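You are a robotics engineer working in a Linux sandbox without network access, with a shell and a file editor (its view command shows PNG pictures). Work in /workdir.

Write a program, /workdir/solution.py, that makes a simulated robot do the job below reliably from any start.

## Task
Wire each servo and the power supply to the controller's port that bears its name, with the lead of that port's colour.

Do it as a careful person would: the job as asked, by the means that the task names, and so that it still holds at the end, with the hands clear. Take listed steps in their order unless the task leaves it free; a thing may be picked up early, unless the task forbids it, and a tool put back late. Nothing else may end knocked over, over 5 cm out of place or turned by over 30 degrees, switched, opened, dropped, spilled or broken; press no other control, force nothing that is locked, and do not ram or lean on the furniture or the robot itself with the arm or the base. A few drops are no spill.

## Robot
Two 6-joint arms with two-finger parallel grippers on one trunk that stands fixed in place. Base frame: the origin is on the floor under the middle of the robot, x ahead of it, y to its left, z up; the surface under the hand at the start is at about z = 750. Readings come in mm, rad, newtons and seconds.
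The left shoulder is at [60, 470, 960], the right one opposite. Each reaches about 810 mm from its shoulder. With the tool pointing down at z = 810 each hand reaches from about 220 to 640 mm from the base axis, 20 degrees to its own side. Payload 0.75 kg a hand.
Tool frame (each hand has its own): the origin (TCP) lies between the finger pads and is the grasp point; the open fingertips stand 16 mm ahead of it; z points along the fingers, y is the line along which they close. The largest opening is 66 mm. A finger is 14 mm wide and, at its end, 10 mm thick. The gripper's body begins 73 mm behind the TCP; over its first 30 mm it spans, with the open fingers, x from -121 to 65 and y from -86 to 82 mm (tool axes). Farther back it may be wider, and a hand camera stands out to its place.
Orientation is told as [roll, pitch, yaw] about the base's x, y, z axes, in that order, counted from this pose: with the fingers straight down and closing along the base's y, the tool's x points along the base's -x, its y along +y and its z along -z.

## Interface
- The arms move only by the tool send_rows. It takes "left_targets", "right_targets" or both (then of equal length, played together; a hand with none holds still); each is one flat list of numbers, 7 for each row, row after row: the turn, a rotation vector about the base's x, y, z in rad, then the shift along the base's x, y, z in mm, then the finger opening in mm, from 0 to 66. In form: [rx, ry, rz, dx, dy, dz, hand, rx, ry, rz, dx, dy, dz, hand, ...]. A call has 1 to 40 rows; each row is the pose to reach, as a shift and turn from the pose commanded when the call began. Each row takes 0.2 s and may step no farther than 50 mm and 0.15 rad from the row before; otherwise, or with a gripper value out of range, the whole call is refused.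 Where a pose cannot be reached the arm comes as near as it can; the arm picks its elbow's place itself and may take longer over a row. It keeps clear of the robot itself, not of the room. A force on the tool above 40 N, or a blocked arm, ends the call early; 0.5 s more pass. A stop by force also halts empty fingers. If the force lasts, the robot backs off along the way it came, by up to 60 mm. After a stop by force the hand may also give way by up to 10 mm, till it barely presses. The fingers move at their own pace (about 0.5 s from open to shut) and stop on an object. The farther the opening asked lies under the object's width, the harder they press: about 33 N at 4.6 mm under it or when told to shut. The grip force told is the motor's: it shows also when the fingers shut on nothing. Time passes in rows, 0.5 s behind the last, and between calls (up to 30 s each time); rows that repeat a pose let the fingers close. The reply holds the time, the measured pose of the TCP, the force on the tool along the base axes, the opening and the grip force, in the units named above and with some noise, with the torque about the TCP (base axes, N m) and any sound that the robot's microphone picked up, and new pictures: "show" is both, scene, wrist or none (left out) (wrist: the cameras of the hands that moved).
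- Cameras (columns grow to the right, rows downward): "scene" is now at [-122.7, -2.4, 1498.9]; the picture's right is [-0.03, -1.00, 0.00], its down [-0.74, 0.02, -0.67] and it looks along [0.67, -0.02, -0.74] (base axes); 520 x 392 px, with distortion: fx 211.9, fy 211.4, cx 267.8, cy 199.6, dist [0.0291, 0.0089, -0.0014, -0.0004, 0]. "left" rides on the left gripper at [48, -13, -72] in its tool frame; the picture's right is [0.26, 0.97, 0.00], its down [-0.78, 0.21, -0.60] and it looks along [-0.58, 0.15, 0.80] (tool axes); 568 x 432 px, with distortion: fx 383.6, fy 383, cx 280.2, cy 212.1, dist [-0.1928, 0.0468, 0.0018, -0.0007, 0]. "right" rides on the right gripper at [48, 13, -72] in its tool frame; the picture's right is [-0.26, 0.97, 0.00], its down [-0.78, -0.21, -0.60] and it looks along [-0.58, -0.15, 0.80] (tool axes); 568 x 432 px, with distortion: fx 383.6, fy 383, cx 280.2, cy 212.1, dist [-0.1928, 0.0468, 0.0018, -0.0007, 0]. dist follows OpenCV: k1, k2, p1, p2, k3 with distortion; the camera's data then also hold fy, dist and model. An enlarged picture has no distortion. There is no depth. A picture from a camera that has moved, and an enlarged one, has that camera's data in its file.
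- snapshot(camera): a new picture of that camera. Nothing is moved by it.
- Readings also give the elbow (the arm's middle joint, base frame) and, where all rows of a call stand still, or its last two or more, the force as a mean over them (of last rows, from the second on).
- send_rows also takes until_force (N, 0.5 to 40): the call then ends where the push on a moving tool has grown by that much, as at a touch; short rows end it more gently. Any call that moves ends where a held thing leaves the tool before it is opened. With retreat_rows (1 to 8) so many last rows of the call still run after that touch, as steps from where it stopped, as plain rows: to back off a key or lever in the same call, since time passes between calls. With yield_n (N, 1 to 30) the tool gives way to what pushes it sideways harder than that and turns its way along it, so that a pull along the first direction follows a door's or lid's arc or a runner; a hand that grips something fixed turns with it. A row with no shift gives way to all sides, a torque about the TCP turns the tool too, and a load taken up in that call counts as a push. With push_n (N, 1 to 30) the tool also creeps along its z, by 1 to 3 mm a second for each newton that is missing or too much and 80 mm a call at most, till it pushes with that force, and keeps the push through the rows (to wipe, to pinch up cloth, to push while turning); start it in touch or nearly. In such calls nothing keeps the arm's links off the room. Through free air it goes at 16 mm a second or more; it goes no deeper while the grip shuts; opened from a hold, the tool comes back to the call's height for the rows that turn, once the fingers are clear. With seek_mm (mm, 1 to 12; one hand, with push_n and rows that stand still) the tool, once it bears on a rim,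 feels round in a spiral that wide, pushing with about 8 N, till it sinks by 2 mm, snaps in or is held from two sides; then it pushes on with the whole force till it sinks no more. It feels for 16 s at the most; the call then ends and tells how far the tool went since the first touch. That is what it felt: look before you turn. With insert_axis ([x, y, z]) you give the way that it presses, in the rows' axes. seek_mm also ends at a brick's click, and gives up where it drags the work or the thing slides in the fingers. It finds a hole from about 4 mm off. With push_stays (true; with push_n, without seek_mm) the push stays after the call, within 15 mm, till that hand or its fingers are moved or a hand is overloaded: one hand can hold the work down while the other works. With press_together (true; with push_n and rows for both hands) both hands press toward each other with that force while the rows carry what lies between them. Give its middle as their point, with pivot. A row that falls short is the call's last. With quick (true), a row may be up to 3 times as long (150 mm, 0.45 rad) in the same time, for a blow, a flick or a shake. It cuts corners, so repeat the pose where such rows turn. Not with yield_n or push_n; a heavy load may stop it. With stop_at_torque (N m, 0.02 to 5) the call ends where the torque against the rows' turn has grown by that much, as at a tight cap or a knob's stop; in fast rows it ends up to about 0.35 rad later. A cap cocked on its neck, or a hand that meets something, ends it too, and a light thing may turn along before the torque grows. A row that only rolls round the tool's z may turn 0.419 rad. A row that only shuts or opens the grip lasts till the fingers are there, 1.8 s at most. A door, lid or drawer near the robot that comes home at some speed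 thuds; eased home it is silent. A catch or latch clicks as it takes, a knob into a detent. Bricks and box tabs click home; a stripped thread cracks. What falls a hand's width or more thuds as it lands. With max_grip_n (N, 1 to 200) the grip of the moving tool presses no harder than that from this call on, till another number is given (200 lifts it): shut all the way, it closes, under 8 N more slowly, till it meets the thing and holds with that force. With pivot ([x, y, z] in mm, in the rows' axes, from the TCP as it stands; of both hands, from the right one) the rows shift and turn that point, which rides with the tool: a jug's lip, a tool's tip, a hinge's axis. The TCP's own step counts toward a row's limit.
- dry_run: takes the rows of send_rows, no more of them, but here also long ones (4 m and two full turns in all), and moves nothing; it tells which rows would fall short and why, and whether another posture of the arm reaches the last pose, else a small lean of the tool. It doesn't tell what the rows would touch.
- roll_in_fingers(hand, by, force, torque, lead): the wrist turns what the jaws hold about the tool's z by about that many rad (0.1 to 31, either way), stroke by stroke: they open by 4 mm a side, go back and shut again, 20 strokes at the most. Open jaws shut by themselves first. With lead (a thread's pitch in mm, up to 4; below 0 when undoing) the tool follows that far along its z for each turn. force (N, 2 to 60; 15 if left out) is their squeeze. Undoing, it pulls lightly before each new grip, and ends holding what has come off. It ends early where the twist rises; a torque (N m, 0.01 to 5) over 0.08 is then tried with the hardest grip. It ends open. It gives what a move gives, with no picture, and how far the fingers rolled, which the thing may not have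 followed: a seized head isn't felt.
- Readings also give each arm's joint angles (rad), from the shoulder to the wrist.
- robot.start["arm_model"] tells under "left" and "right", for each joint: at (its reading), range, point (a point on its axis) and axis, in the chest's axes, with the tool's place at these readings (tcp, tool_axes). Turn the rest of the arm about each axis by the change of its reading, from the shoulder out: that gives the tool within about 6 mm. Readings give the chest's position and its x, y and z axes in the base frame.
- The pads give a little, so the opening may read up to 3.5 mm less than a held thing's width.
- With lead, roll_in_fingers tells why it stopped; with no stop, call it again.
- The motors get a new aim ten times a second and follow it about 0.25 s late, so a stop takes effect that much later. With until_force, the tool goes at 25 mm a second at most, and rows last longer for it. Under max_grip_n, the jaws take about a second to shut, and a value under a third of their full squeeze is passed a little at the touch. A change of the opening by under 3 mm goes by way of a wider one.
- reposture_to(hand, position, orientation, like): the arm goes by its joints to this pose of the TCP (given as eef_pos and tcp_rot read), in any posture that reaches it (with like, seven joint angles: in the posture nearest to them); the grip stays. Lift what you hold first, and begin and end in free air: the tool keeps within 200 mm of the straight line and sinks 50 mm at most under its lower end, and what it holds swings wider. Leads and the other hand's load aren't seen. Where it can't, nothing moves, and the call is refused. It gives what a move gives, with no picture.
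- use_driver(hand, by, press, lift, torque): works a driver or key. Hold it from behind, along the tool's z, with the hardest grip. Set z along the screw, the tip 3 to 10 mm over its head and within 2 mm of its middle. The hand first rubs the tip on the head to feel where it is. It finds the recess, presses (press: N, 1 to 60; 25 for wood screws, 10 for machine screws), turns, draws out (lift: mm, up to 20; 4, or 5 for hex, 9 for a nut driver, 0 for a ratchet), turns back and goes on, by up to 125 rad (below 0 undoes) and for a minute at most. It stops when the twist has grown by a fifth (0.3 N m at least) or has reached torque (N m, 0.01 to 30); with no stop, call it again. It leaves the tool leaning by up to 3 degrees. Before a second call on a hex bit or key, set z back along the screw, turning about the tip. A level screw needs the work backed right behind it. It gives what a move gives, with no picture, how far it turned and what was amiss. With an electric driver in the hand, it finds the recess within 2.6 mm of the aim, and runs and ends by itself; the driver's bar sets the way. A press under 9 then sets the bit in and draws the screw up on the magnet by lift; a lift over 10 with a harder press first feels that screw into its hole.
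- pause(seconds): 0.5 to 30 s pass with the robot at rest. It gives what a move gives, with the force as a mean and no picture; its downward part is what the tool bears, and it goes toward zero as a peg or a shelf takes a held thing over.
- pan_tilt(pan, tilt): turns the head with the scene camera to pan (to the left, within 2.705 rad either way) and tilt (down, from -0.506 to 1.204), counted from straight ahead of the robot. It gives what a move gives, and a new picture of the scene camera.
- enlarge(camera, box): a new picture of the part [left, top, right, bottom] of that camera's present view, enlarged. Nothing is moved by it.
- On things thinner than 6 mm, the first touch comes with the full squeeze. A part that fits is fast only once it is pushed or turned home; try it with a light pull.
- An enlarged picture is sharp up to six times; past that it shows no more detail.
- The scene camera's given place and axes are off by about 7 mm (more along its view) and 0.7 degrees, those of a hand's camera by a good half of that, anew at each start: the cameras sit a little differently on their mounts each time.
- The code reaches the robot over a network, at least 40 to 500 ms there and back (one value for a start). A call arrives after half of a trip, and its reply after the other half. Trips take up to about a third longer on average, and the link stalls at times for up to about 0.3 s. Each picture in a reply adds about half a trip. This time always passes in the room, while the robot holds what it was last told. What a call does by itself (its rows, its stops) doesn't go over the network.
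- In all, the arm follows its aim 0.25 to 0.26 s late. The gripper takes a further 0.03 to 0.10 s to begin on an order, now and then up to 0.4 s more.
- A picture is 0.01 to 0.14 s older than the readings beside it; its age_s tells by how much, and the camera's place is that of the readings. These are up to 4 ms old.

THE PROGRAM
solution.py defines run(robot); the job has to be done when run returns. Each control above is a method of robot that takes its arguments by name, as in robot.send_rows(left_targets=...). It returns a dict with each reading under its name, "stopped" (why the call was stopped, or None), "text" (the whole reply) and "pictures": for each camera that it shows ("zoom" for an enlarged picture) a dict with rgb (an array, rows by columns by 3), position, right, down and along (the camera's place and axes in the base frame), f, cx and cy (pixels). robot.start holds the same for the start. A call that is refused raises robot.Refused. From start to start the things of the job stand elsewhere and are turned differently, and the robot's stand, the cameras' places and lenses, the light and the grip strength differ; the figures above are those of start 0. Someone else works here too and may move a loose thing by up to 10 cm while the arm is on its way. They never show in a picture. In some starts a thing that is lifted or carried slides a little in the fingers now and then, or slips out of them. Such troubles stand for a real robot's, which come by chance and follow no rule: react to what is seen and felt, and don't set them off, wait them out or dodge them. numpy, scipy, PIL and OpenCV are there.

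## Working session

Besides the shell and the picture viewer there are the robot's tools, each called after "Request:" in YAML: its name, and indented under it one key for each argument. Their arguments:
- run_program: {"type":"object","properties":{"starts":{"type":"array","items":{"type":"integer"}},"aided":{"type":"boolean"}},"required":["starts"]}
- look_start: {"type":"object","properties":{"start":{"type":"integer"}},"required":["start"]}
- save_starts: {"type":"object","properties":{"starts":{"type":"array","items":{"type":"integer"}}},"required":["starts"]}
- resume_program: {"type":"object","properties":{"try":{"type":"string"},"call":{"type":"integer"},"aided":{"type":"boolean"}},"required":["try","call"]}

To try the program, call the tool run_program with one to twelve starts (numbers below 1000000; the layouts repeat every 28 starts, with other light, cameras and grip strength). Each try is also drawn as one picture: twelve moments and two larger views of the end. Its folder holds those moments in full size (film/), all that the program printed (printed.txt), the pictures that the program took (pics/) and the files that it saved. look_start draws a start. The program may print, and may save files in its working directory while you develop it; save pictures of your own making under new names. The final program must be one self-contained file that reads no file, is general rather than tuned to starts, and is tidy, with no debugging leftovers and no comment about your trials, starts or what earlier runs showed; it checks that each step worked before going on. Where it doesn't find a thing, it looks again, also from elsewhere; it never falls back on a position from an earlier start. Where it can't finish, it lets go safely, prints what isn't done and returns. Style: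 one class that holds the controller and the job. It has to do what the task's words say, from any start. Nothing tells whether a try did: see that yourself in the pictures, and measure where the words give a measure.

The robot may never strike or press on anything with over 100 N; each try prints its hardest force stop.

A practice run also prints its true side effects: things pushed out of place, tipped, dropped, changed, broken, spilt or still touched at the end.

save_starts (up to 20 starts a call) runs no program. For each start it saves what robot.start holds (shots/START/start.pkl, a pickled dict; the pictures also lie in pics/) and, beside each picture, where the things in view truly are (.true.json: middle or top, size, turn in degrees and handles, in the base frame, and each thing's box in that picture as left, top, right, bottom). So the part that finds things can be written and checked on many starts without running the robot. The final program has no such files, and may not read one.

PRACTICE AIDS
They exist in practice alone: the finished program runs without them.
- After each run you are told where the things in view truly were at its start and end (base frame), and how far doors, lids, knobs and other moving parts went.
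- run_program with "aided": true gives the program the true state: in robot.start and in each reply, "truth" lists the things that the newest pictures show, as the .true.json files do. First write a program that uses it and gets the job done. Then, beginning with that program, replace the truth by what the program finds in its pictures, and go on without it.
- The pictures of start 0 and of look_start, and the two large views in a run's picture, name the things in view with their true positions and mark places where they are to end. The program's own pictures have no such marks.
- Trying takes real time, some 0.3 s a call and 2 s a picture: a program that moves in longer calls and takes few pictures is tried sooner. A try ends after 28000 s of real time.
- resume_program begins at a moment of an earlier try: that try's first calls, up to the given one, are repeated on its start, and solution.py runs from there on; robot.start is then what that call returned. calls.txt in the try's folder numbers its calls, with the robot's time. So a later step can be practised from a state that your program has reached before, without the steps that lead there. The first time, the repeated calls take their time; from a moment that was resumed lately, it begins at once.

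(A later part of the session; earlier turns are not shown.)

```bash
cd /workdir && ls -la . dev tools runs && wc -l dev/*.py && cat dev/p1_geometry.py
```

```text
.:
total 104
drwxr-xr-x  9 agent agent  4096 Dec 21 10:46 .
drwxr-xr-x 22 root  root   4096 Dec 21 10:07 ..
drwxr-xr-x  3 agent agent  4096 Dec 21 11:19 dev
drwxr-xr-x  2 agent agent  4096 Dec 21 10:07 pics
drwxr-xr-x 11 agent agent  4096 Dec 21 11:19 runs
drwxr-xr-x 38 agent agent  4096 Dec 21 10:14 shots
-rw-r--r--  1 agent agent 63456 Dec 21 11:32 solution.py
drwxr-xr-x  3 agent agent  4096 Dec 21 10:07 start0
drwxr-xr-x  3 agent agent  4096 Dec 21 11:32 tools
drwxr-xr-x  2 agent agent  4096 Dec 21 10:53 view

dev:
total 92
drwxr-xr-x 3 agent agent  4096 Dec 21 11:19 .
drwxr-xr-x 9 agent agent  4096 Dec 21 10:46 ..
drwxr-xr-x 2 agent agent  4096 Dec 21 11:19 __pycache__
-rw-r--r-- 1 agent agent  1963 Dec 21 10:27 base.py
-rw-r--r-- 1 agent agent  1585 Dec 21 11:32 devlog.py
-rw-r--r-- 1 agent agent 16909 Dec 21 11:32 p1_geometry.py
-rw-r--r-- 1 agent agent  9034 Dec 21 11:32 p2_scene.py
-rw-r--r-- 1 agent agent  7102 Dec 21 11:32 p3_arm.py
-rw-r--r-- 1 agent agent 30499 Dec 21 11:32 p4_job.py

runs:
total 44
drwxr-xr-x 11 agent agent 4096 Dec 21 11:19 .
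drwxr-xr-x  9 agent agent 4096 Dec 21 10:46 ..
drwxr-xr-x  3 agent agent 4096 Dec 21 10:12 002_start1
drwxr-xr-x  4 agent agent 4096 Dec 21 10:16 004_start0
drwxr-xr-x  4 agent agent 4096 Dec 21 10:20 005_start0
drwxr-xr-x  4 agent agent 4096 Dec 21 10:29 006_start0
drwxr-xr-x  4 agent agent 4096 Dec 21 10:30 007_start0
drwxr-xr-x  4 agent agent 4096 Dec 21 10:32 008_start0
drwxr-xr-x  4 agent agent 4096 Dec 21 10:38 009_start0
drwxr-xr-x  5 agent agent 4096 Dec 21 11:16 010_start0
drwxr-xr-x  5 agent agent 4096 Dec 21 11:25 011_start0

tools:
total 92
drwxr-xr-x 3 agent agent 4096 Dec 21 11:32 .
drwxr-xr-x 9 agent agent 4096 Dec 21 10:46 ..
drwxr-xr-x 2 agent agent 4096 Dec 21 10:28 __pycache__
-rw-r--r-- 1 agent agent 5868 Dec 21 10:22 ba.py
-rw-r--r-- 1 agent agent 1219 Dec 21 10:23 ba2.py
-rw-r--r-- 1 agent agent  686 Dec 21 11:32 build.py
-rw-r--r-- 1 agent agent  903 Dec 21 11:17 common.py
-rw-r--r-- 1 agent agent  611 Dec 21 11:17 dbg.py
-rw-r--r-- 1 agent agent 1191 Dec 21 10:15 geo.py
-rw-r--r-- 1 agent agent  871 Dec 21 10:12 montage.py
-rw-r--r-- 1 agent agent 1816 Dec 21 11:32 plan28.py
-rw-r--r-- 1 agent agent 1228 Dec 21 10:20 t1.py
-rw-r--r-- 1 agent agent 1944 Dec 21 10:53 t10.py
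-rw-r--r-- 1 agent agent 1435 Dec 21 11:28 t11.py
-rw-r--r-- 1 agent agent  134 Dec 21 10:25 t2.py
-rw-r--r-- 1 agent agent 1414 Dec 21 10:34 t3.py
-rw-r--r-- 1 agent agent  750 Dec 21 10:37 t4.py
-rw-r--r-- 1 agent agent  677 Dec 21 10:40 t5.py
-rw-r--r-- 1 agent agent 2314 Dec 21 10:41 t6.py
-rw-r--r-- 1 agent agent 2526 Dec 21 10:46 t7.py
-rw-r--r-- 1 agent agent 1136 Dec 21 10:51 t8.py
-rw-r--r-- 1 agent agent 2512 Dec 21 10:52 t9.py
   32 dev/base.py
   30 dev/devlog.py
  364 dev/p1_geometry.py
  170 dev/p2_scene.py
  138 dev/p3_arm.py
  549 dev/p4_job.py
 1283 total
"""Wire the servos and the power supply to the controller's ports of the same names.

All lengths are in mm and all poses are 4 x 4 matrices. The work is done in the rail's frame: its
origin is on the table under the middle of the controller's front, x points into the sockets, y to
the left and z up. A plug's frame is in the middle of its body, with x toward its nose.
"""
from functools import cache
from itertools import permutations, product
from types import SimpleNamespace as Record

import cv2
import numpy as np
from scipy.linalg import block_diag
from scipy.ndimage import gaussian_filter1d, maximum_filter1d
from scipy.spatial import ConvexHull
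from scipy.spatial.transform import Rotation

HANDS = {"left": 1, "right": -1}
HUES = {"red": 358.0, "yellow": 47.0, "green": 135.0, "blue": 222.0}
X, Y, Z = np.eye(3)
TOOL_DOWN = np.diag([-1.0, 1.0, -1.0])
TABLE_Z = 750.0

# The parts.
PORT_PITCH = 42.0
PORT_LABEL, DEVICE_LABEL, LABEL_HEIGHT = 39.25, 46.25, 15.35
SOCKET_Z, LABEL_Z, TOP_Z, HORN_Z = 46.2, 70.4, 84.3, 98.0
TOP_LABEL_X, PLATE_X, PLATE_Z, HORN_X, RAIL_DEPTH = 10.7, -7.0, 9.0, 18.0, 75.0
SLOT_RIM, ROUND_RIM, ROUND_HOLE = (5.43, 3.32), 3.55, 3.2
BODY, BODY_ROUNDING = np.array([15.0, 8.0, 6.5]), 2.3
NOSE, SLEEVE, CABLE_LENGTH, CABLE_THICKNESS, DROOP_LENGTH = 8.5, 10.0, 425.0, 4.5, 165.0
SEATED_X = -14.6

# The arm, and the hand in the tool's frame.
ARM_LENGTH, WRIST_LENGTH = 606.0, 199.8
CAMERA_MOUNT = np.array([48.2, -12.7, -72.6])
TIP_Z, TIP_HALF_WIDTH = 16.0, 4.84

# The work space.
TABLE_XS, TABLE_YS = np.arange(-260.0, 70), np.arange(-430.0, 470)
CARRY_Z, SAFE_Z = 82.0, 145.0
BASE_FRONT, BASE_TOP = 170.0, 840.0
PITCHES = (13, 18, 23, 28, 33)


def unit(v):
    return v / np.linalg.norm(v, axis=-1, keepdims=True)


def turn(vector):
    return Rotation.from_rotvec(vector).as_matrix()


def pose(rotation=None, position=(0, 0, 0)):
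    result = np.eye(4)
    result[:3, :3] = np.eye(3) if rotation is None else rotation
    result[:3, 3] = position
    return result


def inverse(frame):
    return pose(frame[:3, :3].T, -frame[:3, :3].T @ frame[:3, 3])


def carry(frame, points):
    """Points given in a frame, as seen from outside it."""
    return np.asarray(points) @ frame[:3, :3].T + frame[:3, 3]


def shifted(frame, shift):
    return pose(frame[:3, :3], frame[:3, 3] + shift)


def nudged(frame, twist):
    """A frame turned about its origin by twist[:3] and shifted by twist[3:], in outer axes."""
    return pose(turn(twist[:3]) @ frame[:3, :3], frame[:3, 3] + twist[3:])


def twist_between(start, end):
    rotation = Rotation.from_matrix(end[:3, :3] @ start[:3, :3].T).as_rotvec()
    return np.r_[rotation, end[:3, 3] - start[:3, 3]]


def heading(frame):
    return np.arctan2(frame[1, 0], frame[0, 0])


def spread(degrees, millimetres):
    """Standard deviations of a twist."""
    return np.r_[np.radians(np.broadcast_to(degrees, 3)), np.broadcast_to(millimetres, 3)]


def box_corners(low, high):
    return np.array(list(product(*zip(low, high))), float)


def hidden(eye, points, solids):
    """Which points lie behind one of the convex solids, each given by its corners."""
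    result = np.zeros(len(points), bool)
    for corners in solids:
        planes = ConvexHull(corners).equations
        outside = planes[:, :3] @ eye + planes[:, 3]
        rate = (points - eye) @ planes[:, :3].T
        crossing = -outside / np.where(np.abs(rate) < 1e-9, 1e-9, rate)
        enter = np.where(rate < 0, crossing, 0).max(1)
        leave = np.where(rate >= 0, crossing, 1).min(1)
        result |= enter < leave
    return result


def finger_solids(opening, margin=0.0):
    """The corners of both fingers in the tool's frame."""
    corners = []
    for z, front, back, inner, outer in ((TIP_Z, -TIP_HALF_WIDTH, TIP_HALF_WIDTH, 0, 2.6),
                                         (-42, -26, 26, 5.5, 30), (-58, -32, 26, 7, 31)):
        corners += product((front - margin, back + margin),
                           (opening / 2 + inner - margin, opening / 2 + outer + margin), [z + margin])
    return [np.array(corners) * [1, side, 1] for side in (1, -1)]


@cache
def hand_points(opening):
    """Points on the outline of the fingers, their slide and the camera, in the tool's frame."""
    solids = finger_solids(opening) + [box_corners((-34, -86, -103), (30, 86, -73)),
                                       box_corners((33, -28, -90), (66, 28, -60)),
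                                       box_corners((-124, -25, -150), (-70, 25, -100))]
    share = np.linspace(0, 1, 9)[:, None, None, None]
    return np.unique(np.concatenate([(s[:, None] * share + s[None] * (1 - share)).reshape(-1, 3)
                                     for s in solids]).round(1), axis=0)


# Pictures. A view holds a white-balanced picture, its lens and the camera's pose.

def make_view(picture):
    rgb = picture["rgb"].astype(np.float32)
    sample = rgb[::3, ::3].reshape(-1, 3)
    sample = sample[(sample.max(1) < 250) & (sample.min(1) > 35) & (sample.min(1) > 0.55 * sample.max(1))]
    if len(sample) > 50:
        rgb = np.minimum(rgb / np.median(sample / sample.mean(1, keepdims=True), axis=0), 255)
        rgb[picture["rgb"].min(2) > 235] = 255
    axes = Rotation.from_matrix(np.array([picture["right"], picture["down"], picture["along"]]).T)
    return Record(rgb=rgb.astype(np.float32), pose=pose(axes.as_matrix(), picture["position"]),
                  focal=np.array([picture["f"], picture.get("fy", picture["f"])]),
                  centre=np.array([picture["cx"], picture["cy"]]),
                  dist=np.array(picture.get("dist", np.zeros(5)), float))


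def seen_from(view, camera):
    return Record(**{**vars(view), "pose": camera})


def project(view, points):
    """Pixels of points; those behind the camera or far to its side come out as -1000."""
    local = (np.asarray(points) - view.pose[:3, 3]) @ view.pose[:3, :3]
    depth = np.maximum(local[..., 2], 1e-3)
    x, y = local[..., 0] / depth, local[..., 1] / depth
    k1, k2, p1, p2, k3 = view.dist
    r2 = x * x + y * y
    radial = 1 + r2 * (k1 + r2 * (k2 + r2 * k3))
    bent = np.stack([x * radial + 2 * p1 * x * y + p2 * (r2 + 2 * x * x),
                     y * radial + p1 * (r2 + 2 * y * y) + 2 * p2 * x * y], -1)
    return np.where((r2 < 3)[..., None], bent * view.focal + view.centre, -1000.0)


def in_picture(view, pixels, border=0):
    size = np.array(view.rgb.shape[1::-1]) - 1
    return ((pixels >= border) & (pixels <= size - border)).all(-1)


def sample(image, pixels, smooth=cv2.INTER_LINEAR):
    """Values of an image at a two-dimensional array of pixels."""
    return cv2.remap(image, pixels.astype(np.float32), None, smooth, borderMode=cv2.BORDER_REPLICATE)


def mosaic(views, points):
    """The colours at a grid of points, each from the view that has it most in its middle."""
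    result = np.zeros(points.shape, np.float32)
    best = np.full(points.shape[:2], 1.0)
    for view in views:
        pixels = project(view, points)
        off_middle = np.abs(pixels / (np.array(view.rgb.shape[1::-1]) - 1) * 2 - 1).max(-1)
        better = off_middle < best
        result[better], best[better] = sample(view.rgb, pixels, cv2.INTER_CUBIC)[better], off_middle[better]
    return np.clip(result, 0, 255)


def grid(first, second, axes=(X, Y), origin=(0, 0, 0)):
    return np.asarray(origin) + first[:, None, None] * axes[0] + second[None, :, None] * axes[1]


def colour_masks(rgb):
    hue, saturation, value = cv2.split(cv2.cvtColor(rgb, cv2.COLOR_RGB2HSV))
    vivid = (saturation > 0.33) & (saturation * value > 32)
    return {name: vivid & (np.abs((hue - middle + 180) % 360 - 180) < (23 if middle % 358 < 90 else 35))
            for name, middle in HUES.items()}


def tint(colour):
    """Weights of the three channels that respond to a colour and not to grey."""
    rgb = cv2.cvtColor(np.float32([[[HUES[colour], 1, 1]]]), cv2.COLOR_HSV2RGB)[0, 0]
    return unit(rgb - rgb.mean())


GREY = np.ones(3) / np.sqrt(3)


# Outlines. A row holds a point of an edge, its direction, the way to its brighter side, the
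# weights of the channels in which it is brighter, and 1 if it is a thin bright line instead.

def edge(start, end, inward, weights, spacing=2.0, line=0):
    start, end = np.asarray(start, float), np.asarray(end, float)
    count = max(3, int(np.linalg.norm(end - start) / spacing))
    points = start + np.linspace(0.1, 0.9, count)[:, None] * (end - start)
    return np.c_[points, np.tile(np.r_[unit(end - start), inward, weights, line], (count, 1))]


def rectangle(middle, half_u, half_v, weights, spacing=2.0, line=0):
    return np.vstack([edge(middle + u - v, middle + u + v, -unit(u), weights, spacing, line)
                      for u, v in ((half_u, half_v), (-half_u, half_v), (half_v, half_u), (-half_v, half_u))])


def socket_outline(socket):
    middle = np.array([0, socket.y, SOCKET_Z])
    if not socket.round:
        return rectangle(middle, SLOT_RIM[0] * Y, SLOT_RIM[1] * Z, GREY, 0.8, not socket.pale)
    angles = np.linspace(0, 2 * np.pi, 28, endpoint=False)[:, None]
    outward = np.cos(angles) * Y + np.sin(angles) * Z
    radius = ROUND_HOLE if socket.pale else ROUND_RIM
    return np.c_[middle + radius * outward, np.cross(X, outward), outward,
                 np.tile(np.r_[GREY, not socket.pale], (len(angles), 1))]


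def label_outline(socket, with_top=True):
    half_width = (PORT_LABEL if socket.port else DEVICE_LABEL) / 2 * Y
    weights = tint(socket.colour) if socket.port else GREY
    front = rectangle(np.array([0, socket.y, LABEL_Z]), half_width, LABEL_HEIGHT / 2 * Z, weights)
    top = rectangle(np.array([TOP_LABEL_X, socket.y, TOP_Z]), half_width, LABEL_HEIGHT / 2 * X, weights)
    return np.vstack([front, top]) if with_top else front


def finger_outline(opening):
    rows = []
    for side in (1, -1):
        mirror, gap = np.array([1, side, 1]), opening / 2 * Y
        for start, end, inward, spacing in (
                ((TIP_HALF_WIDTH, 0.08, TIP_Z), (-TIP_HALF_WIDTH, 0.08, TIP_Z), Y, 0.8),
                ((-TIP_HALF_WIDTH, 0.08, TIP_Z), (-17.68, 3.65, -20), Y, 2.5),
                ((TIP_HALF_WIDTH, 2.55, TIP_Z), (10.42, 13.22, -10), unit(-X - 0.3 * Y), 2.0)):
            rows.append(edge((start + gap) * mirror, (end + gap) * mirror, inward * mirror, -GREY, spacing))
    return np.vstack(rows)


def plug_outline(eye, colour):
    """The contour of a plug's body as seen from a point of its own frame."""
    core, rows = BODY - BODY_ROUNDING, []
    for along, (a, b) in enumerate(((1, 2), (0, 2), (0, 1))):
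        for sign_a, sign_b in product((1, -1), repeat=2):
            if (sign_a * eye[a] > BODY[a]) != (sign_b * eye[b] > BODY[b]):
                middle, half = np.zeros(3), np.eye(3)[along] * core[along]
                middle[[a, b]] = sign_a * core[a], sign_b * core[b]
                outward = unit(np.cross(half, middle - eye))
                outward *= np.sign(outward @ middle)
                middle += BODY_ROUNDING * outward
                rows.append(edge(middle - half, middle + half, -outward, tint(colour), 1.0))
    rows = np.vstack(rows)
    sleeve = box_corners((-BODY[0] - SLEEVE - 20, -4.5, -4.5), (-BODY[0], 4.5, 4.5))
    return rows[~hidden(eye, rows[:, :3], [sleeve])]


def contrast(view, outline, frames, width):
    """How well an outline, at each of the frames, parts the bright from the dark."""
    points = outline[:, :3] + np.array([width, -width])[:, None, None] * outline[:, 6:9]
    pixels = project(view, np.einsum("fij,spj->sfpi", frames[:, :3, :3], points) + frames[:, None, :3, 3])
    steps = ((sample(view.rgb, pixels[0]) - sample(view.rgb, pixels[1])) * outline[:, 9:12]).sum(-1)
    return (np.clip(steps, -45, 45) * in_picture(view, pixels).all(0)).mean(1)


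def search(view, outline, frame, sigma, width):
    """The pose near a frame at which an outline fits best, by sampling ever more narrowly."""
    outline = outline[outline[:, 12] == 0]
    outline = outline[::1 + len(outline) // 250]
    random, mean, covariance = np.random.default_rng(0), np.zeros(6), np.eye(6)
    pivot = carry(frame, outline[:, :3].mean(0))
    for shrink in np.linspace(1, 0.4, 9):
        draws = random.multivariate_normal(mean, covariance, 1200)
        frames = np.tile(np.eye(4), (len(draws), 1, 1))
        turns = turn(draws[:, :3] * sigma[:3])
        frames[:, :3, :3] = turns @ frame[:3, :3]
        frames[:, :3, 3] = turns @ (frame[:3, 3] - pivot) + pivot + draws[:, 3:] * sigma[3:]
        scores = contrast(view, outline, frames, width * shrink) - 0.08 * (draws ** 2).sum(1)
        order = np.argsort(-scores)[:30]
        mean, covariance = draws[order].mean(0), 1.3 * np.cov(draws[order].T) + 1e-3 * np.eye(6)
    return frames[order[0]]


def measure_edges(view, outline, frame, reach):
    """Where the picture has an outline's edges, looking up to reach mm to either side of them."""
    points = carry(frame, outline[:, :3])
    pixels = project(view, points)
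    along = project(view, points + 0.1 * outline[:, 3:6] @ frame[:3, :3].T) - pixels
    along /= np.linalg.norm(along, axis=1, keepdims=True) + 1e-9
    normal = along[:, ::-1] * [-1, 1]
    scale = 10 * ((project(view, points + 0.1 * outline[:, 6:9] @ frame[:3, :3].T) - pixels) * normal).sum(1)
    normal, scale = normal * np.sign(scale)[:, None], np.abs(scale)
    line = outline[:, 12] > 0
    usable = in_picture(view, pixels, 4) & (scale > np.where(line, 1.0, 0.4))
    if not usable.any():
        return None
    pixel_scale = np.median(scale[usable])
    blur = max(0.7, 0.15 * pixel_scale)
    span = max(2.0, reach * pixel_scale)
    offsets = np.arange(-span - 4 * blur, span + 4 * blur, blur / 3)
    strip = pixels[:, None] + offsets[None, :, None] * normal[:, None]
    colours = sum(sample(view.rgb, strip + k * blur * along[:, None], cv2.INTER_CUBIC) for k in (-1.5, 0, 1.5))
    profile = (colours * outline[:, None, 9:12]).sum(-1) / 3
    response = np.where(line[:, None], -50 * gaussian_filter1d(profile, 5, order=2, truncate=7),
                        7.5 * gaussian_filter1d(profile, 3, order=1))
    peaks = (response == maximum_filter1d(response, 5)) & (np.abs(offsets) <= span)
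    rows = np.arange(len(outline))
    ranked = peaks * response * np.exp(-(offsets / span) ** 2)
    at = np.clip(ranked.argmax(1), 1, len(offsets) - 2)
    before, peak, after = (response[rows, at + k] for k in (-1, 0, 1))
    offset = offsets[at] + blur / 6 * (before - after) / np.minimum(before - 2 * peak + after, -1e-6)
    found = usable & peaks[rows, at] & (peak > 9)
    return Record(points=outline[found, :3], pixels=(pixels + offset[:, None] * normal)[found],
                  normal=normal[found], scale=pixel_scale, usable=usable.sum())


def fit(views, outline_of, frame, sigma, reach, guess=None):
    """Refine a thing's pose on its edges; outline_of(view, pose) gives those that can be seen.

    The pose is expected within sigma of the frame. The result holds the pose, the information
    that the pictures give on it, and the number and share of the edge points that agree with it.
    """
    prior, current = np.diag(sigma ** -2.0), frame if guess is None else guess
    result = Record(pose=current, information=np.zeros((6, 6)), count=0, share=0.0)
    probes = np.diag(spread(0.01, 0.01))
    for reach in reach * np.array([1, 0.8, 0.55, 0.35, 0.25, 0.25]):
        seen = [(view, outline_of(view, current)) for view in views]
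        seen = [(view, measure_edges(view, outline, current, max(reach, 0.6))) for view, outline in seen if len(outline)]
        seen = [(view, edges) for view, edges in seen if edges and len(edges.points)]
        if not seen:
            return result

        def misses(trial):
            return np.concatenate([((project(view, carry(trial, edges.points)) - edges.pixels) * edges.normal).sum(1)
                                   for view, edges in seen])

        scale = np.concatenate([np.full(len(edges.points), edges.scale) for _, edges in seen])
        noise = np.maximum(0.5, 0.15 * scale)
        tolerance = np.maximum(noise, 0.3 * reach * scale)
        miss = misses(current)
        slopes = np.array([(misses(nudged(current, probe)) - miss) / probe.sum() for probe in probes]).T
        offset, step = twist_between(frame, current), np.zeros(6)
        for _ in range(8):
            agreement = 1 / (1 + ((miss + slopes @ step) / tolerance) ** 2) ** 2
            weights = agreement / (2 * noise) ** 2
            information = slopes.T @ (slopes * weights[:, None])
            step = -np.linalg.solve(information + prior, slopes.T @ (weights * miss) + prior @ offset)
        current = nudged(current, step)
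        count = int((np.abs(miss + slopes @ step) < 2 * noise).sum())
        result = Record(pose=current, information=information, count=count,
                        share=count / sum(edges.usable for _, edges in seen))
    return result
```

```bash
cd /workdir && cat dev/p2_scene.py
```

```text
from p1_geometry import *  # dev
from devlog import log, show  # dev


# Finding the parts in pictures.

def find_controller(views):
    """The rail's pose in the base frame and the controller's ports, by their two rows of coloured labels."""
    step, best = 1.5, (0.35, None, None)
    xs, ys = np.arange(280, 740, step), np.arange(-450, 450, step)
    places = (np.arange(len(HUES)) - 1.5) * PORT_PITCH
    for yaw in np.radians(np.arange(-24, 25, 4)):
        table = pose(turn(yaw * Z), TABLE_Z * Z)
        rows = [colour_masks(mosaic(views, carry(table, grid(xs, ys, origin=origin))))
                for origin in ((TOP_LABEL_X, 0, TOP_Z), (0, 0, LABEL_Z))]
        cover = {colour: cv2.blur(sum(np.float32(row[colour]) for row in rows) / 2, (27, 9)) for colour in HUES}
        for order in permutations(HUES):
            score = sum(np.roll(cover[colour], -round(y / step), 1) for colour, y in zip(order, places)) / len(HUES)
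            i, j = np.unravel_index(score.argmax(), score.shape)
            if score[i, j] > best[0]:
                best = score[i, j], table @ pose(None, (xs[i], ys[j], 0)), order
    if best[1] is None:
        return None, []
    return best[1], [Record(y=y, colour=colour, port=True, round=False, pale=False, taken=False)
                     for colour, y in zip(best[2], places)]


def find_devices(views, ports):
    """For each port the socket of the device that bears its name, by matching the lettering of the labels."""
    step = 0.4
    ys, origin = np.arange(-480, 480, step), np.array([TOP_LABEL_X, 0, TOP_Z])
    band = mosaic(views, grid(np.arange(-12, 12, step), ys, origin=origin)).mean(-1)
    across, along = np.arange(-6.6, 6.7, step), np.arange(-22, 22.1, step)
    ys = ys[len(along) // 2:len(ys) - len(along) // 2]
    matches = []
    for port in ports:
        likeness = []
        for tall, wide in product((1.0, 1.08, 1.16), (1.12, 1.18)):
            label = mosaic(views, grid(across / tall, along / wide, origin=origin + port.y * Y))
            paper = np.median(label[[1, 2, -3, -2]].reshape(-1, 3), axis=0)
            ink = np.linalg.norm(label - paper, axis=-1).astype(np.float32)
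            likeness.append(cv2.matchTemplate(-band, ink, cv2.TM_CCOEFF_NORMED).max(0))
        matches.append(np.max(likeness, 0) * (np.abs(ys) > 2.6 * PORT_PITCH))
    matches, devices = np.array(matches), []
    for _ in ports:
        name, at = np.unravel_index(matches.argmax(), matches.shape)
        if matches[name, at] < 0.55:
            return []
        face = mosaic(views, grid(np.arange(-18.0, 18), np.arange(22.0, 56), (Y, Z), ys[at] * Y))
        devices.append(Record(y=ys[at], colour=ports[name].colour, port=False, round=False, pale=False,
                              taken=False, shade=np.median(face)))
        matches[name], matches[:, np.abs(ys - ys[at]) < DEVICE_LABEL] = 0, 0
    supply = max(devices, key=lambda device: device.shade)
    supply.pale = True
    for socket in devices + ports:
        socket.round = socket.colour == supply.colour
    return devices


def rail_outline(sockets, solids=(), origin=(0, 0, 0)):
    """A function for fit that gives the edges of sockets and labels that the solids leave in sight."""
    def outline_of(view, frame):
        eye = carry(inverse(frame), view.pose[:3, 3]) + origin
        rows = [label_outline(socket, eye[2] - TOP_Z > 0.29 * (TOP_LABEL_X - eye[0])) for socket in sockets]
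        rows = np.vstack(rows + [socket_outline(socket) for socket in sockets if not socket.taken])
        rows[:, :3] -= origin
        points = carry(frame, rows[:, :3])
        return rows[in_picture(view, project(view, points)) & ~hidden(view.pose[:3, 3], points, solids)]
    return outline_of


def body_outline(colour, solids=()):
    """A function for fit that gives a plug's contour, less what is behind the solids."""
    def outline_of(view, frame):
        rows = plug_outline(carry(inverse(frame), view.pose[:3, 3]), colour)
        return rows[~hidden(view.pose[:3, 3], carry(frame, rows[:, :3]), solids)]
    return outline_of


def best_view(views, point):
    return min(views, key=lambda view: np.abs(project(view, point) / view.rgb.shape[1::-1] - 0.5).max())


def socket_pose(socket, short=0.0):
    """The pose of a plug that is so far short of being home."""
    return pose(None, (SEATED_X - short, socket.y, SOCKET_Z))


def shortfall(view, socket):
    """How far a plug in a socket is short of being home; None for an empty socket."""
    points = carry(socket_pose(socket), grid(np.linspace(-13, 7, 9), np.linspace(-5, 5, 5), origin=BODY[2] * Z))
    if colour_masks(sample(view.rgb, project(view, points)))[socket.colour].mean() < 0.7:
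        return None
    found = track(view, body_outline(socket.colour), socket_pose(socket, 1.0), spread(1.5, (3, 1, 0.2)), 1.5)
    log("  home", socket.colour, socket.y, found.pose[:3, 3] - socket_pose(socket)[:3, 3], found.count, round(found.share, 2))  # dev
    return SEATED_X - found.pose[0, 3] if found.share > 0.5 else None


def find_plugs(views, colour, xs, ys):
    """Rough poses of the plugs of a colour within a part of the table; xs and ys step by 1 mm."""
    mask = colour_masks(mosaic(views, grid(xs, ys, origin=BODY[2] * Z)))[colour].astype(np.uint8)
    solid = cv2.morphologyEx(cv2.morphologyEx(mask, cv2.MORPH_CLOSE, np.ones((2, 2))), cv2.MORPH_OPEN,
                             cv2.getStructuringElement(cv2.MORPH_ELLIPSE, (11, 11)))
    _, _, stats, middles = cv2.connectedComponentsWithStats(solid)
    plugs = []
    for area, (j, i) in zip(stats[1:, cv2.CC_STAT_AREA], middles[1:]):
        if area > 220:
            middle = np.array([xs[0] + i, ys[0] + j, BODY[2]])
            plugs.append(orient_plug(best_view(views, middle), colour, middle))
    return plugs


def orient_plug(view, colour, middle):
    """Turn a plug about its middle till its body, its dark sleeve and its pale nose match the picture."""
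    frames = np.array([pose(turn(yaw * Z), middle + (dx, dy, 0))
                       for yaw, dx, dy in product(np.radians(np.arange(0, 360, 7.5)), (-2, 0, 2), (-2, 0, 2))])

    def colours(*ranges):
        points = np.einsum("fij,pj->fpi", frames[:, :3, :3], np.array(list(product(*ranges)))) + frames[:, None, :3, 3]
        return sample(view.rgb, project(view, points))

    def coloured(*ranges):
        return colour_masks(colours(*ranges))[colour].mean(1)

    body = coloured(np.linspace(-13, 13, 7), (-6, 0, 6), (-4, 5))
    beside = coloured(np.linspace(-12, 12, 7), (-15, 15), [0])
    sleeve, nose = (colours(side * np.linspace(19, 23, 5), (-1, 0, 1), [1]).max(-1).mean(1) for side in (-1, 1))
    cable = coloured(np.linspace(-34, -28, 4), (-2, 0, 2), [-1])
    score = 2 * body - beside + 0.3 * cable + (nose - sleeve) / np.median(view.rgb[::4, ::4].max(-1))
    return Record(colour=colour, pose=frames[score.argmax()], score=score.max(), view=view)


def track(view, outline_of, frame, sigma, reach):
    """Search for a thing near a frame, then fit its pose."""
    outline = outline_of(view, frame)
    guess = search(view, outline, frame, sigma, 1.4 * reach) if (outline[:, 12] == 0).sum() > 20 else frame
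    return fit([view], outline_of, frame, sigma, reach, guess)


def lead_points(views, masks, colour, sockets):
    """Points on a lead. Its height is judged from how far it has come from a socket, as a cable droops."""
    i, j = np.nonzero(masks[colour][::2, ::2])
    flat = np.c_[TABLE_XS[2 * i], TABLE_YS[2 * j], np.full(len(i), CABLE_THICKNESS / 2)]
    ends = np.array([(SEATED_X - BODY[0] - SLEEVE, s.y) for s in sockets if s.colour == colour and s.taken])
    points, eye = flat, views[0].pose[:3, 3]
    for _ in range(4 * bool(len(ends))):
        share = np.minimum(1, np.linalg.norm(points[:, None, :2] - ends, axis=-1).min(1) / DROOP_LENGTH)
        height = SOCKET_Z - (SOCKET_Z - flat[:, 2]) * share ** 2 * (3 - 2 * share)
        points = eye + (flat - eye) * ((height - eye[2]) / (flat[:, 2] - eye[2]))[:, None]
    return points[points[:, 0] < 30]


def cable_pieces(plug, points):
    """Poses along a plug's cable, 10 mm apart and heading toward the plug, for as long as it lies low."""
    place, pieces = carry(plug.pose, (-BODY[0] - SLEEVE, 0, 0)), []
    bearing = heading(plug.pose) + np.pi
    for _ in range(14):
        bearings = bearing + np.radians(np.arange(-35, 36, 5))
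        ways = np.c_[np.cos(bearings), np.sin(bearings)]
        probes = place[:2] + ways[:, None] * np.array([5, 10, 15])[:, None]
        nearness = np.exp(-((probes[:, :, None] - points[:, :2]) ** 2).sum(-1) / 8).sum((1, 2))
        if nearness.max() < 1:
            break
        bearing, ahead = bearings[nearness.argmax()], probes[nearness.argmax(), 1]
        near = points[np.linalg.norm(points[:, :2] - ahead, axis=1) < 4]
        place = near.mean(0) if len(near) else np.r_[ahead, CABLE_THICKNESS / 2]
        if place[2] > 8:
            break
        pieces.append(pose(turn((bearing + np.pi) * Z), (*place[:2], CABLE_THICKNESS / 2)))
    return pieces
```

```bash
cd /workdir && cat dev/p3_arm.py
```

```text
from p2_scene import *  # dev


# The arms. Their readings are off the true pose by an error that depends on the posture; it is
# learnt, as a Gaussian process, from pictures of the rail.

def arm_lines(shoulder, tool):
    """A point on each joint's axis and the axis itself, for a tool pose reached with the elbow up."""
    wrist = tool[:3, 3] - WRIST_LENGTH * tool[:3, 2]
    span = wrist - shoulder
    across, fold = unit(np.cross(Z, span)), min(1.0, np.linalg.norm(span) / ARM_LENGTH)
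    forearm = fold * unit(span) + np.sqrt(1 - fold ** 2) * np.cross(across, unit(span))
    return (np.array([shoulder, shoulder, wrist - ARM_LENGTH / 2 * forearm, wrist, wrist, wrist]),
            np.array([Z, across, across, forearm, unit(np.cross(forearm, tool[:3, 2])), tool[:3, 2]]))


def strain(shoulder, tool):
    """0 for a tool pose that an arm reaches with ease, over 1 for one that it should not try."""
    points, (_, across, _, forearm, hinge, fingers) = arm_lines(shoulder, tool)
    bend = np.arccos(forearm @ fingers)
    swing = np.arctan2(-tool[0, 1], tool[1, 1]) - np.arctan2(-across[0], across[1])
    roll = np.arctan2(hinge @ tool[:3, 0], hinge @ tool[:3, 1])
    roll = swing + (roll - swing + np.pi) % (2 * np.pi) - np.pi
    return max(0.0, (np.linalg.norm(points[3] - shoulder) - 545) / 42, (0.65 - bend) / 0.3, (bend - 1.85) / 0.2,
               (abs(roll) - 2.6) / 0.3)


def posture_of(shoulder, tool):
    """A posture's place among others, and the tool's twists from likely joint offsets, sag and misplacements."""
    tcp, (points, axes) = tool[:3, 3], arm_lines(shoulder, tool)
    joints = np.r_[axes.T, np.cross(axes, tcp - points).T] * np.radians(1.5)
    levers = np.cross(axes, tcp - 100 * tool[:3, 2] - points)[:, 2] / [400, 400, 300, 100, 100, 100]
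    rail = np.block([[np.eye(3), np.zeros((3, 3))], [np.cross(np.eye(3), tcp).T, np.eye(3)]])
    camera = np.kron(np.eye(2), tool[:3, :3])
    return Record(place=np.r_[tcp / 250, tool[:3, :3].ravel()],
                  causes=np.c_[joints, joints * levers, rail * spread((0.3, 0.3, 0.5), (8, 10, 2)), camera * spread(0.4, 3)])


def kinship(first, second):
    """The covariance of the errors in two lists of postures."""
    apart = np.array([a.place for a in first])[:, None] - np.array([b.place for b in second])
    return (np.vstack([a.causes for a in first]) @ np.vstack([b.causes for b in second]).T
            + np.kron(np.exp(-(apart ** 2).sum(-1)), np.diag(spread(0.3, 1.0) ** 2)))


def expected_error(posture, lessons):
    """The error in a posture and its standard deviation; lessons are postures with a measured error."""
    own = kinship([posture], [posture])
    if not lessons:
        return np.zeros(6), np.sqrt(np.diag(own))
    link = kinship(lessons, [posture])
    gain = np.linalg.solve(kinship(lessons, lessons) + block_diag(*(lesson.noise for lesson in lessons)), link).T
    return gain @ np.concatenate([lesson.error for lesson in lessons]), np.sqrt(np.diag(own - gain @ link))


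# Grips.

def gripping(pitch, lean=0.0, skew=0.0, along=2.0):
    """The tool's pose in a plug's frame. Angles are in degrees; with pitch the fingers point toward the nose."""
    rotation = Rotation.from_euler("ZXY", (skew, lean, -pitch), degrees=True).as_matrix() @ TOOL_DOWN
    return pose(rotation, turn(np.radians(skew) * Z) @ (along, 0, -3.2) - TIP_Z * rotation[:, 2])


@cache
def grips(pitches):
    """Ways to take a plug. A skewed grip turns the plug as it shuts; a high one stays above other cables."""
    result = []
    placings = [(0, along) for along in (2, -3, -7, 6)] + [(skew, 2) for skew in (15, -15, 30, -30, 45, -45)]
    for pitch, lean, (skew, along), high in product(pitches, (0, 8, -8), placings, (False, True)):
        angle = np.radians(abs(skew))
        result.append(Record(pose=gripping(pitch, lean, skew, along), settled=gripping(pitch, 0, 0, along),
                             pitch=pitch, floor=CABLE_THICKNESS + 0.5 if high else 0.8,
                             opening=(2 * BODY[1] + 14 * np.sin(angle)) / np.cos(angle) + 9,
                             par=(pitch, lean, skew, along, high),  # dev
                             cost=abs(pitch - 18) / 40 + abs(lean) / 10 + (skew / 35) ** 2 + abs(skew) / 100
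                             + abs(along - 2) / 15 + 0.8 * high))
    return result


@cache
def pinches():
    """Ways to take a piece of cable."""
    return [Record(pose=gripping(pitch, 0, skew, 0), pitch=pitch, floor=-0.5, opening=18 + abs(skew) / 4,
                   par=(pitch, 0, skew, "pinch"),  # dev
                   cost=abs(pitch) / 40 + (skew / 50) ** 2)
            for pitch, skew in product((0, 15, -15, 30), (0, 25, -25, 50, -50))]


def tool_for(place, grip):
    """The tool's pose for a grip on a thing, raised if need be to keep the fingertips above the grip's floor."""
    tool = place @ grip.pose
    return shifted(tool, max(0.0, grip.floor - carry(tool, np.vstack(finger_solids(grip.opening)))[:, 2].min()) * Z)


def levelled(plug):
    """A plug's pose, laid level unless it is clearly tilted."""
    return pose(turn(heading(plug) * Z), plug[:3, 3]) if plug[2, 2] > np.cos(np.radians(6)) else plug


def squared(plug):
    """A plug's pose in the tool's frame once the fingers have shut on its sides."""
    up = unit(plug[:3, 2] * (1, 0, 1))
    return pose(np.c_[np.cross(Y, up), Y, up], plug[:3, 3] * (1, 0, 1))


def drawn_back(tool, distance):
    return shifted(tool, -distance * tool[:3, 2])


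def obstacles(sockets):
    """The low and high corners of the rail's plate, what stands on it, and the plugs in the sockets."""
    ends = [socket.y for socket in sockets]
    boxes = [((PLATE_X, min(ends) - 65, 0), (RAIL_DEPTH, max(ends) + 65, PLATE_Z))]
    for socket in sockets:
        half = 52 if socket.pale else 29
        boxes.append(((0, socket.y - half, 0), (RAIL_DEPTH, socket.y + half, TOP_Z)))
        if not (socket.port or socket.pale):
            boxes.append(((HORN_X, socket.y - 16, 0), (RAIL_DEPTH, socket.y + 16, HORN_Z)))
        if socket.taken:
            boxes.append(((-60, socket.y - BODY[1], SOCKET_Z - 8), (0, socket.y + BODY[1], SOCKET_Z + BODY[2])))
    return np.array(boxes).transpose(1, 0, 2)


def clearance(tool, opening, boxes):
    """How far the hand stays from the boxes."""
    points = carry(tool, hand_points(round(opening)))
    points = points[(points[:, 2] < HORN_Z + 10) & (points[:, 0] > -70), None]
    boxes = boxes[:, (boxes[0, :, 1] < tool[1, 3] + 130) & (boxes[1, :, 1] > tool[1, 3] - 130)]
    return np.sqrt(((points - np.clip(points, *boxes)) ** 2).sum(-1).min(initial=100.0))


def crowding(tool, grip, points):
    """How much of the leads is where the fingers come down and shut; raised cable counts for more."""
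    x, y, z = carry(inverse(tool), points).T
    behind, slack = np.maximum(TIP_Z - z, 0), 1.5 + points[:, 2] / 6
    met = ((np.abs(x) < TIP_HALF_WIDTH + 0.3 * behind + slack) & (np.abs(y) < grip.opening / 2 + 0.47 * behind + slack)
           & (points[:, 2] + CABLE_THICKNESS / 2 > grip.floor))
    return (points[met, 2] + 8).sum() / 80
```

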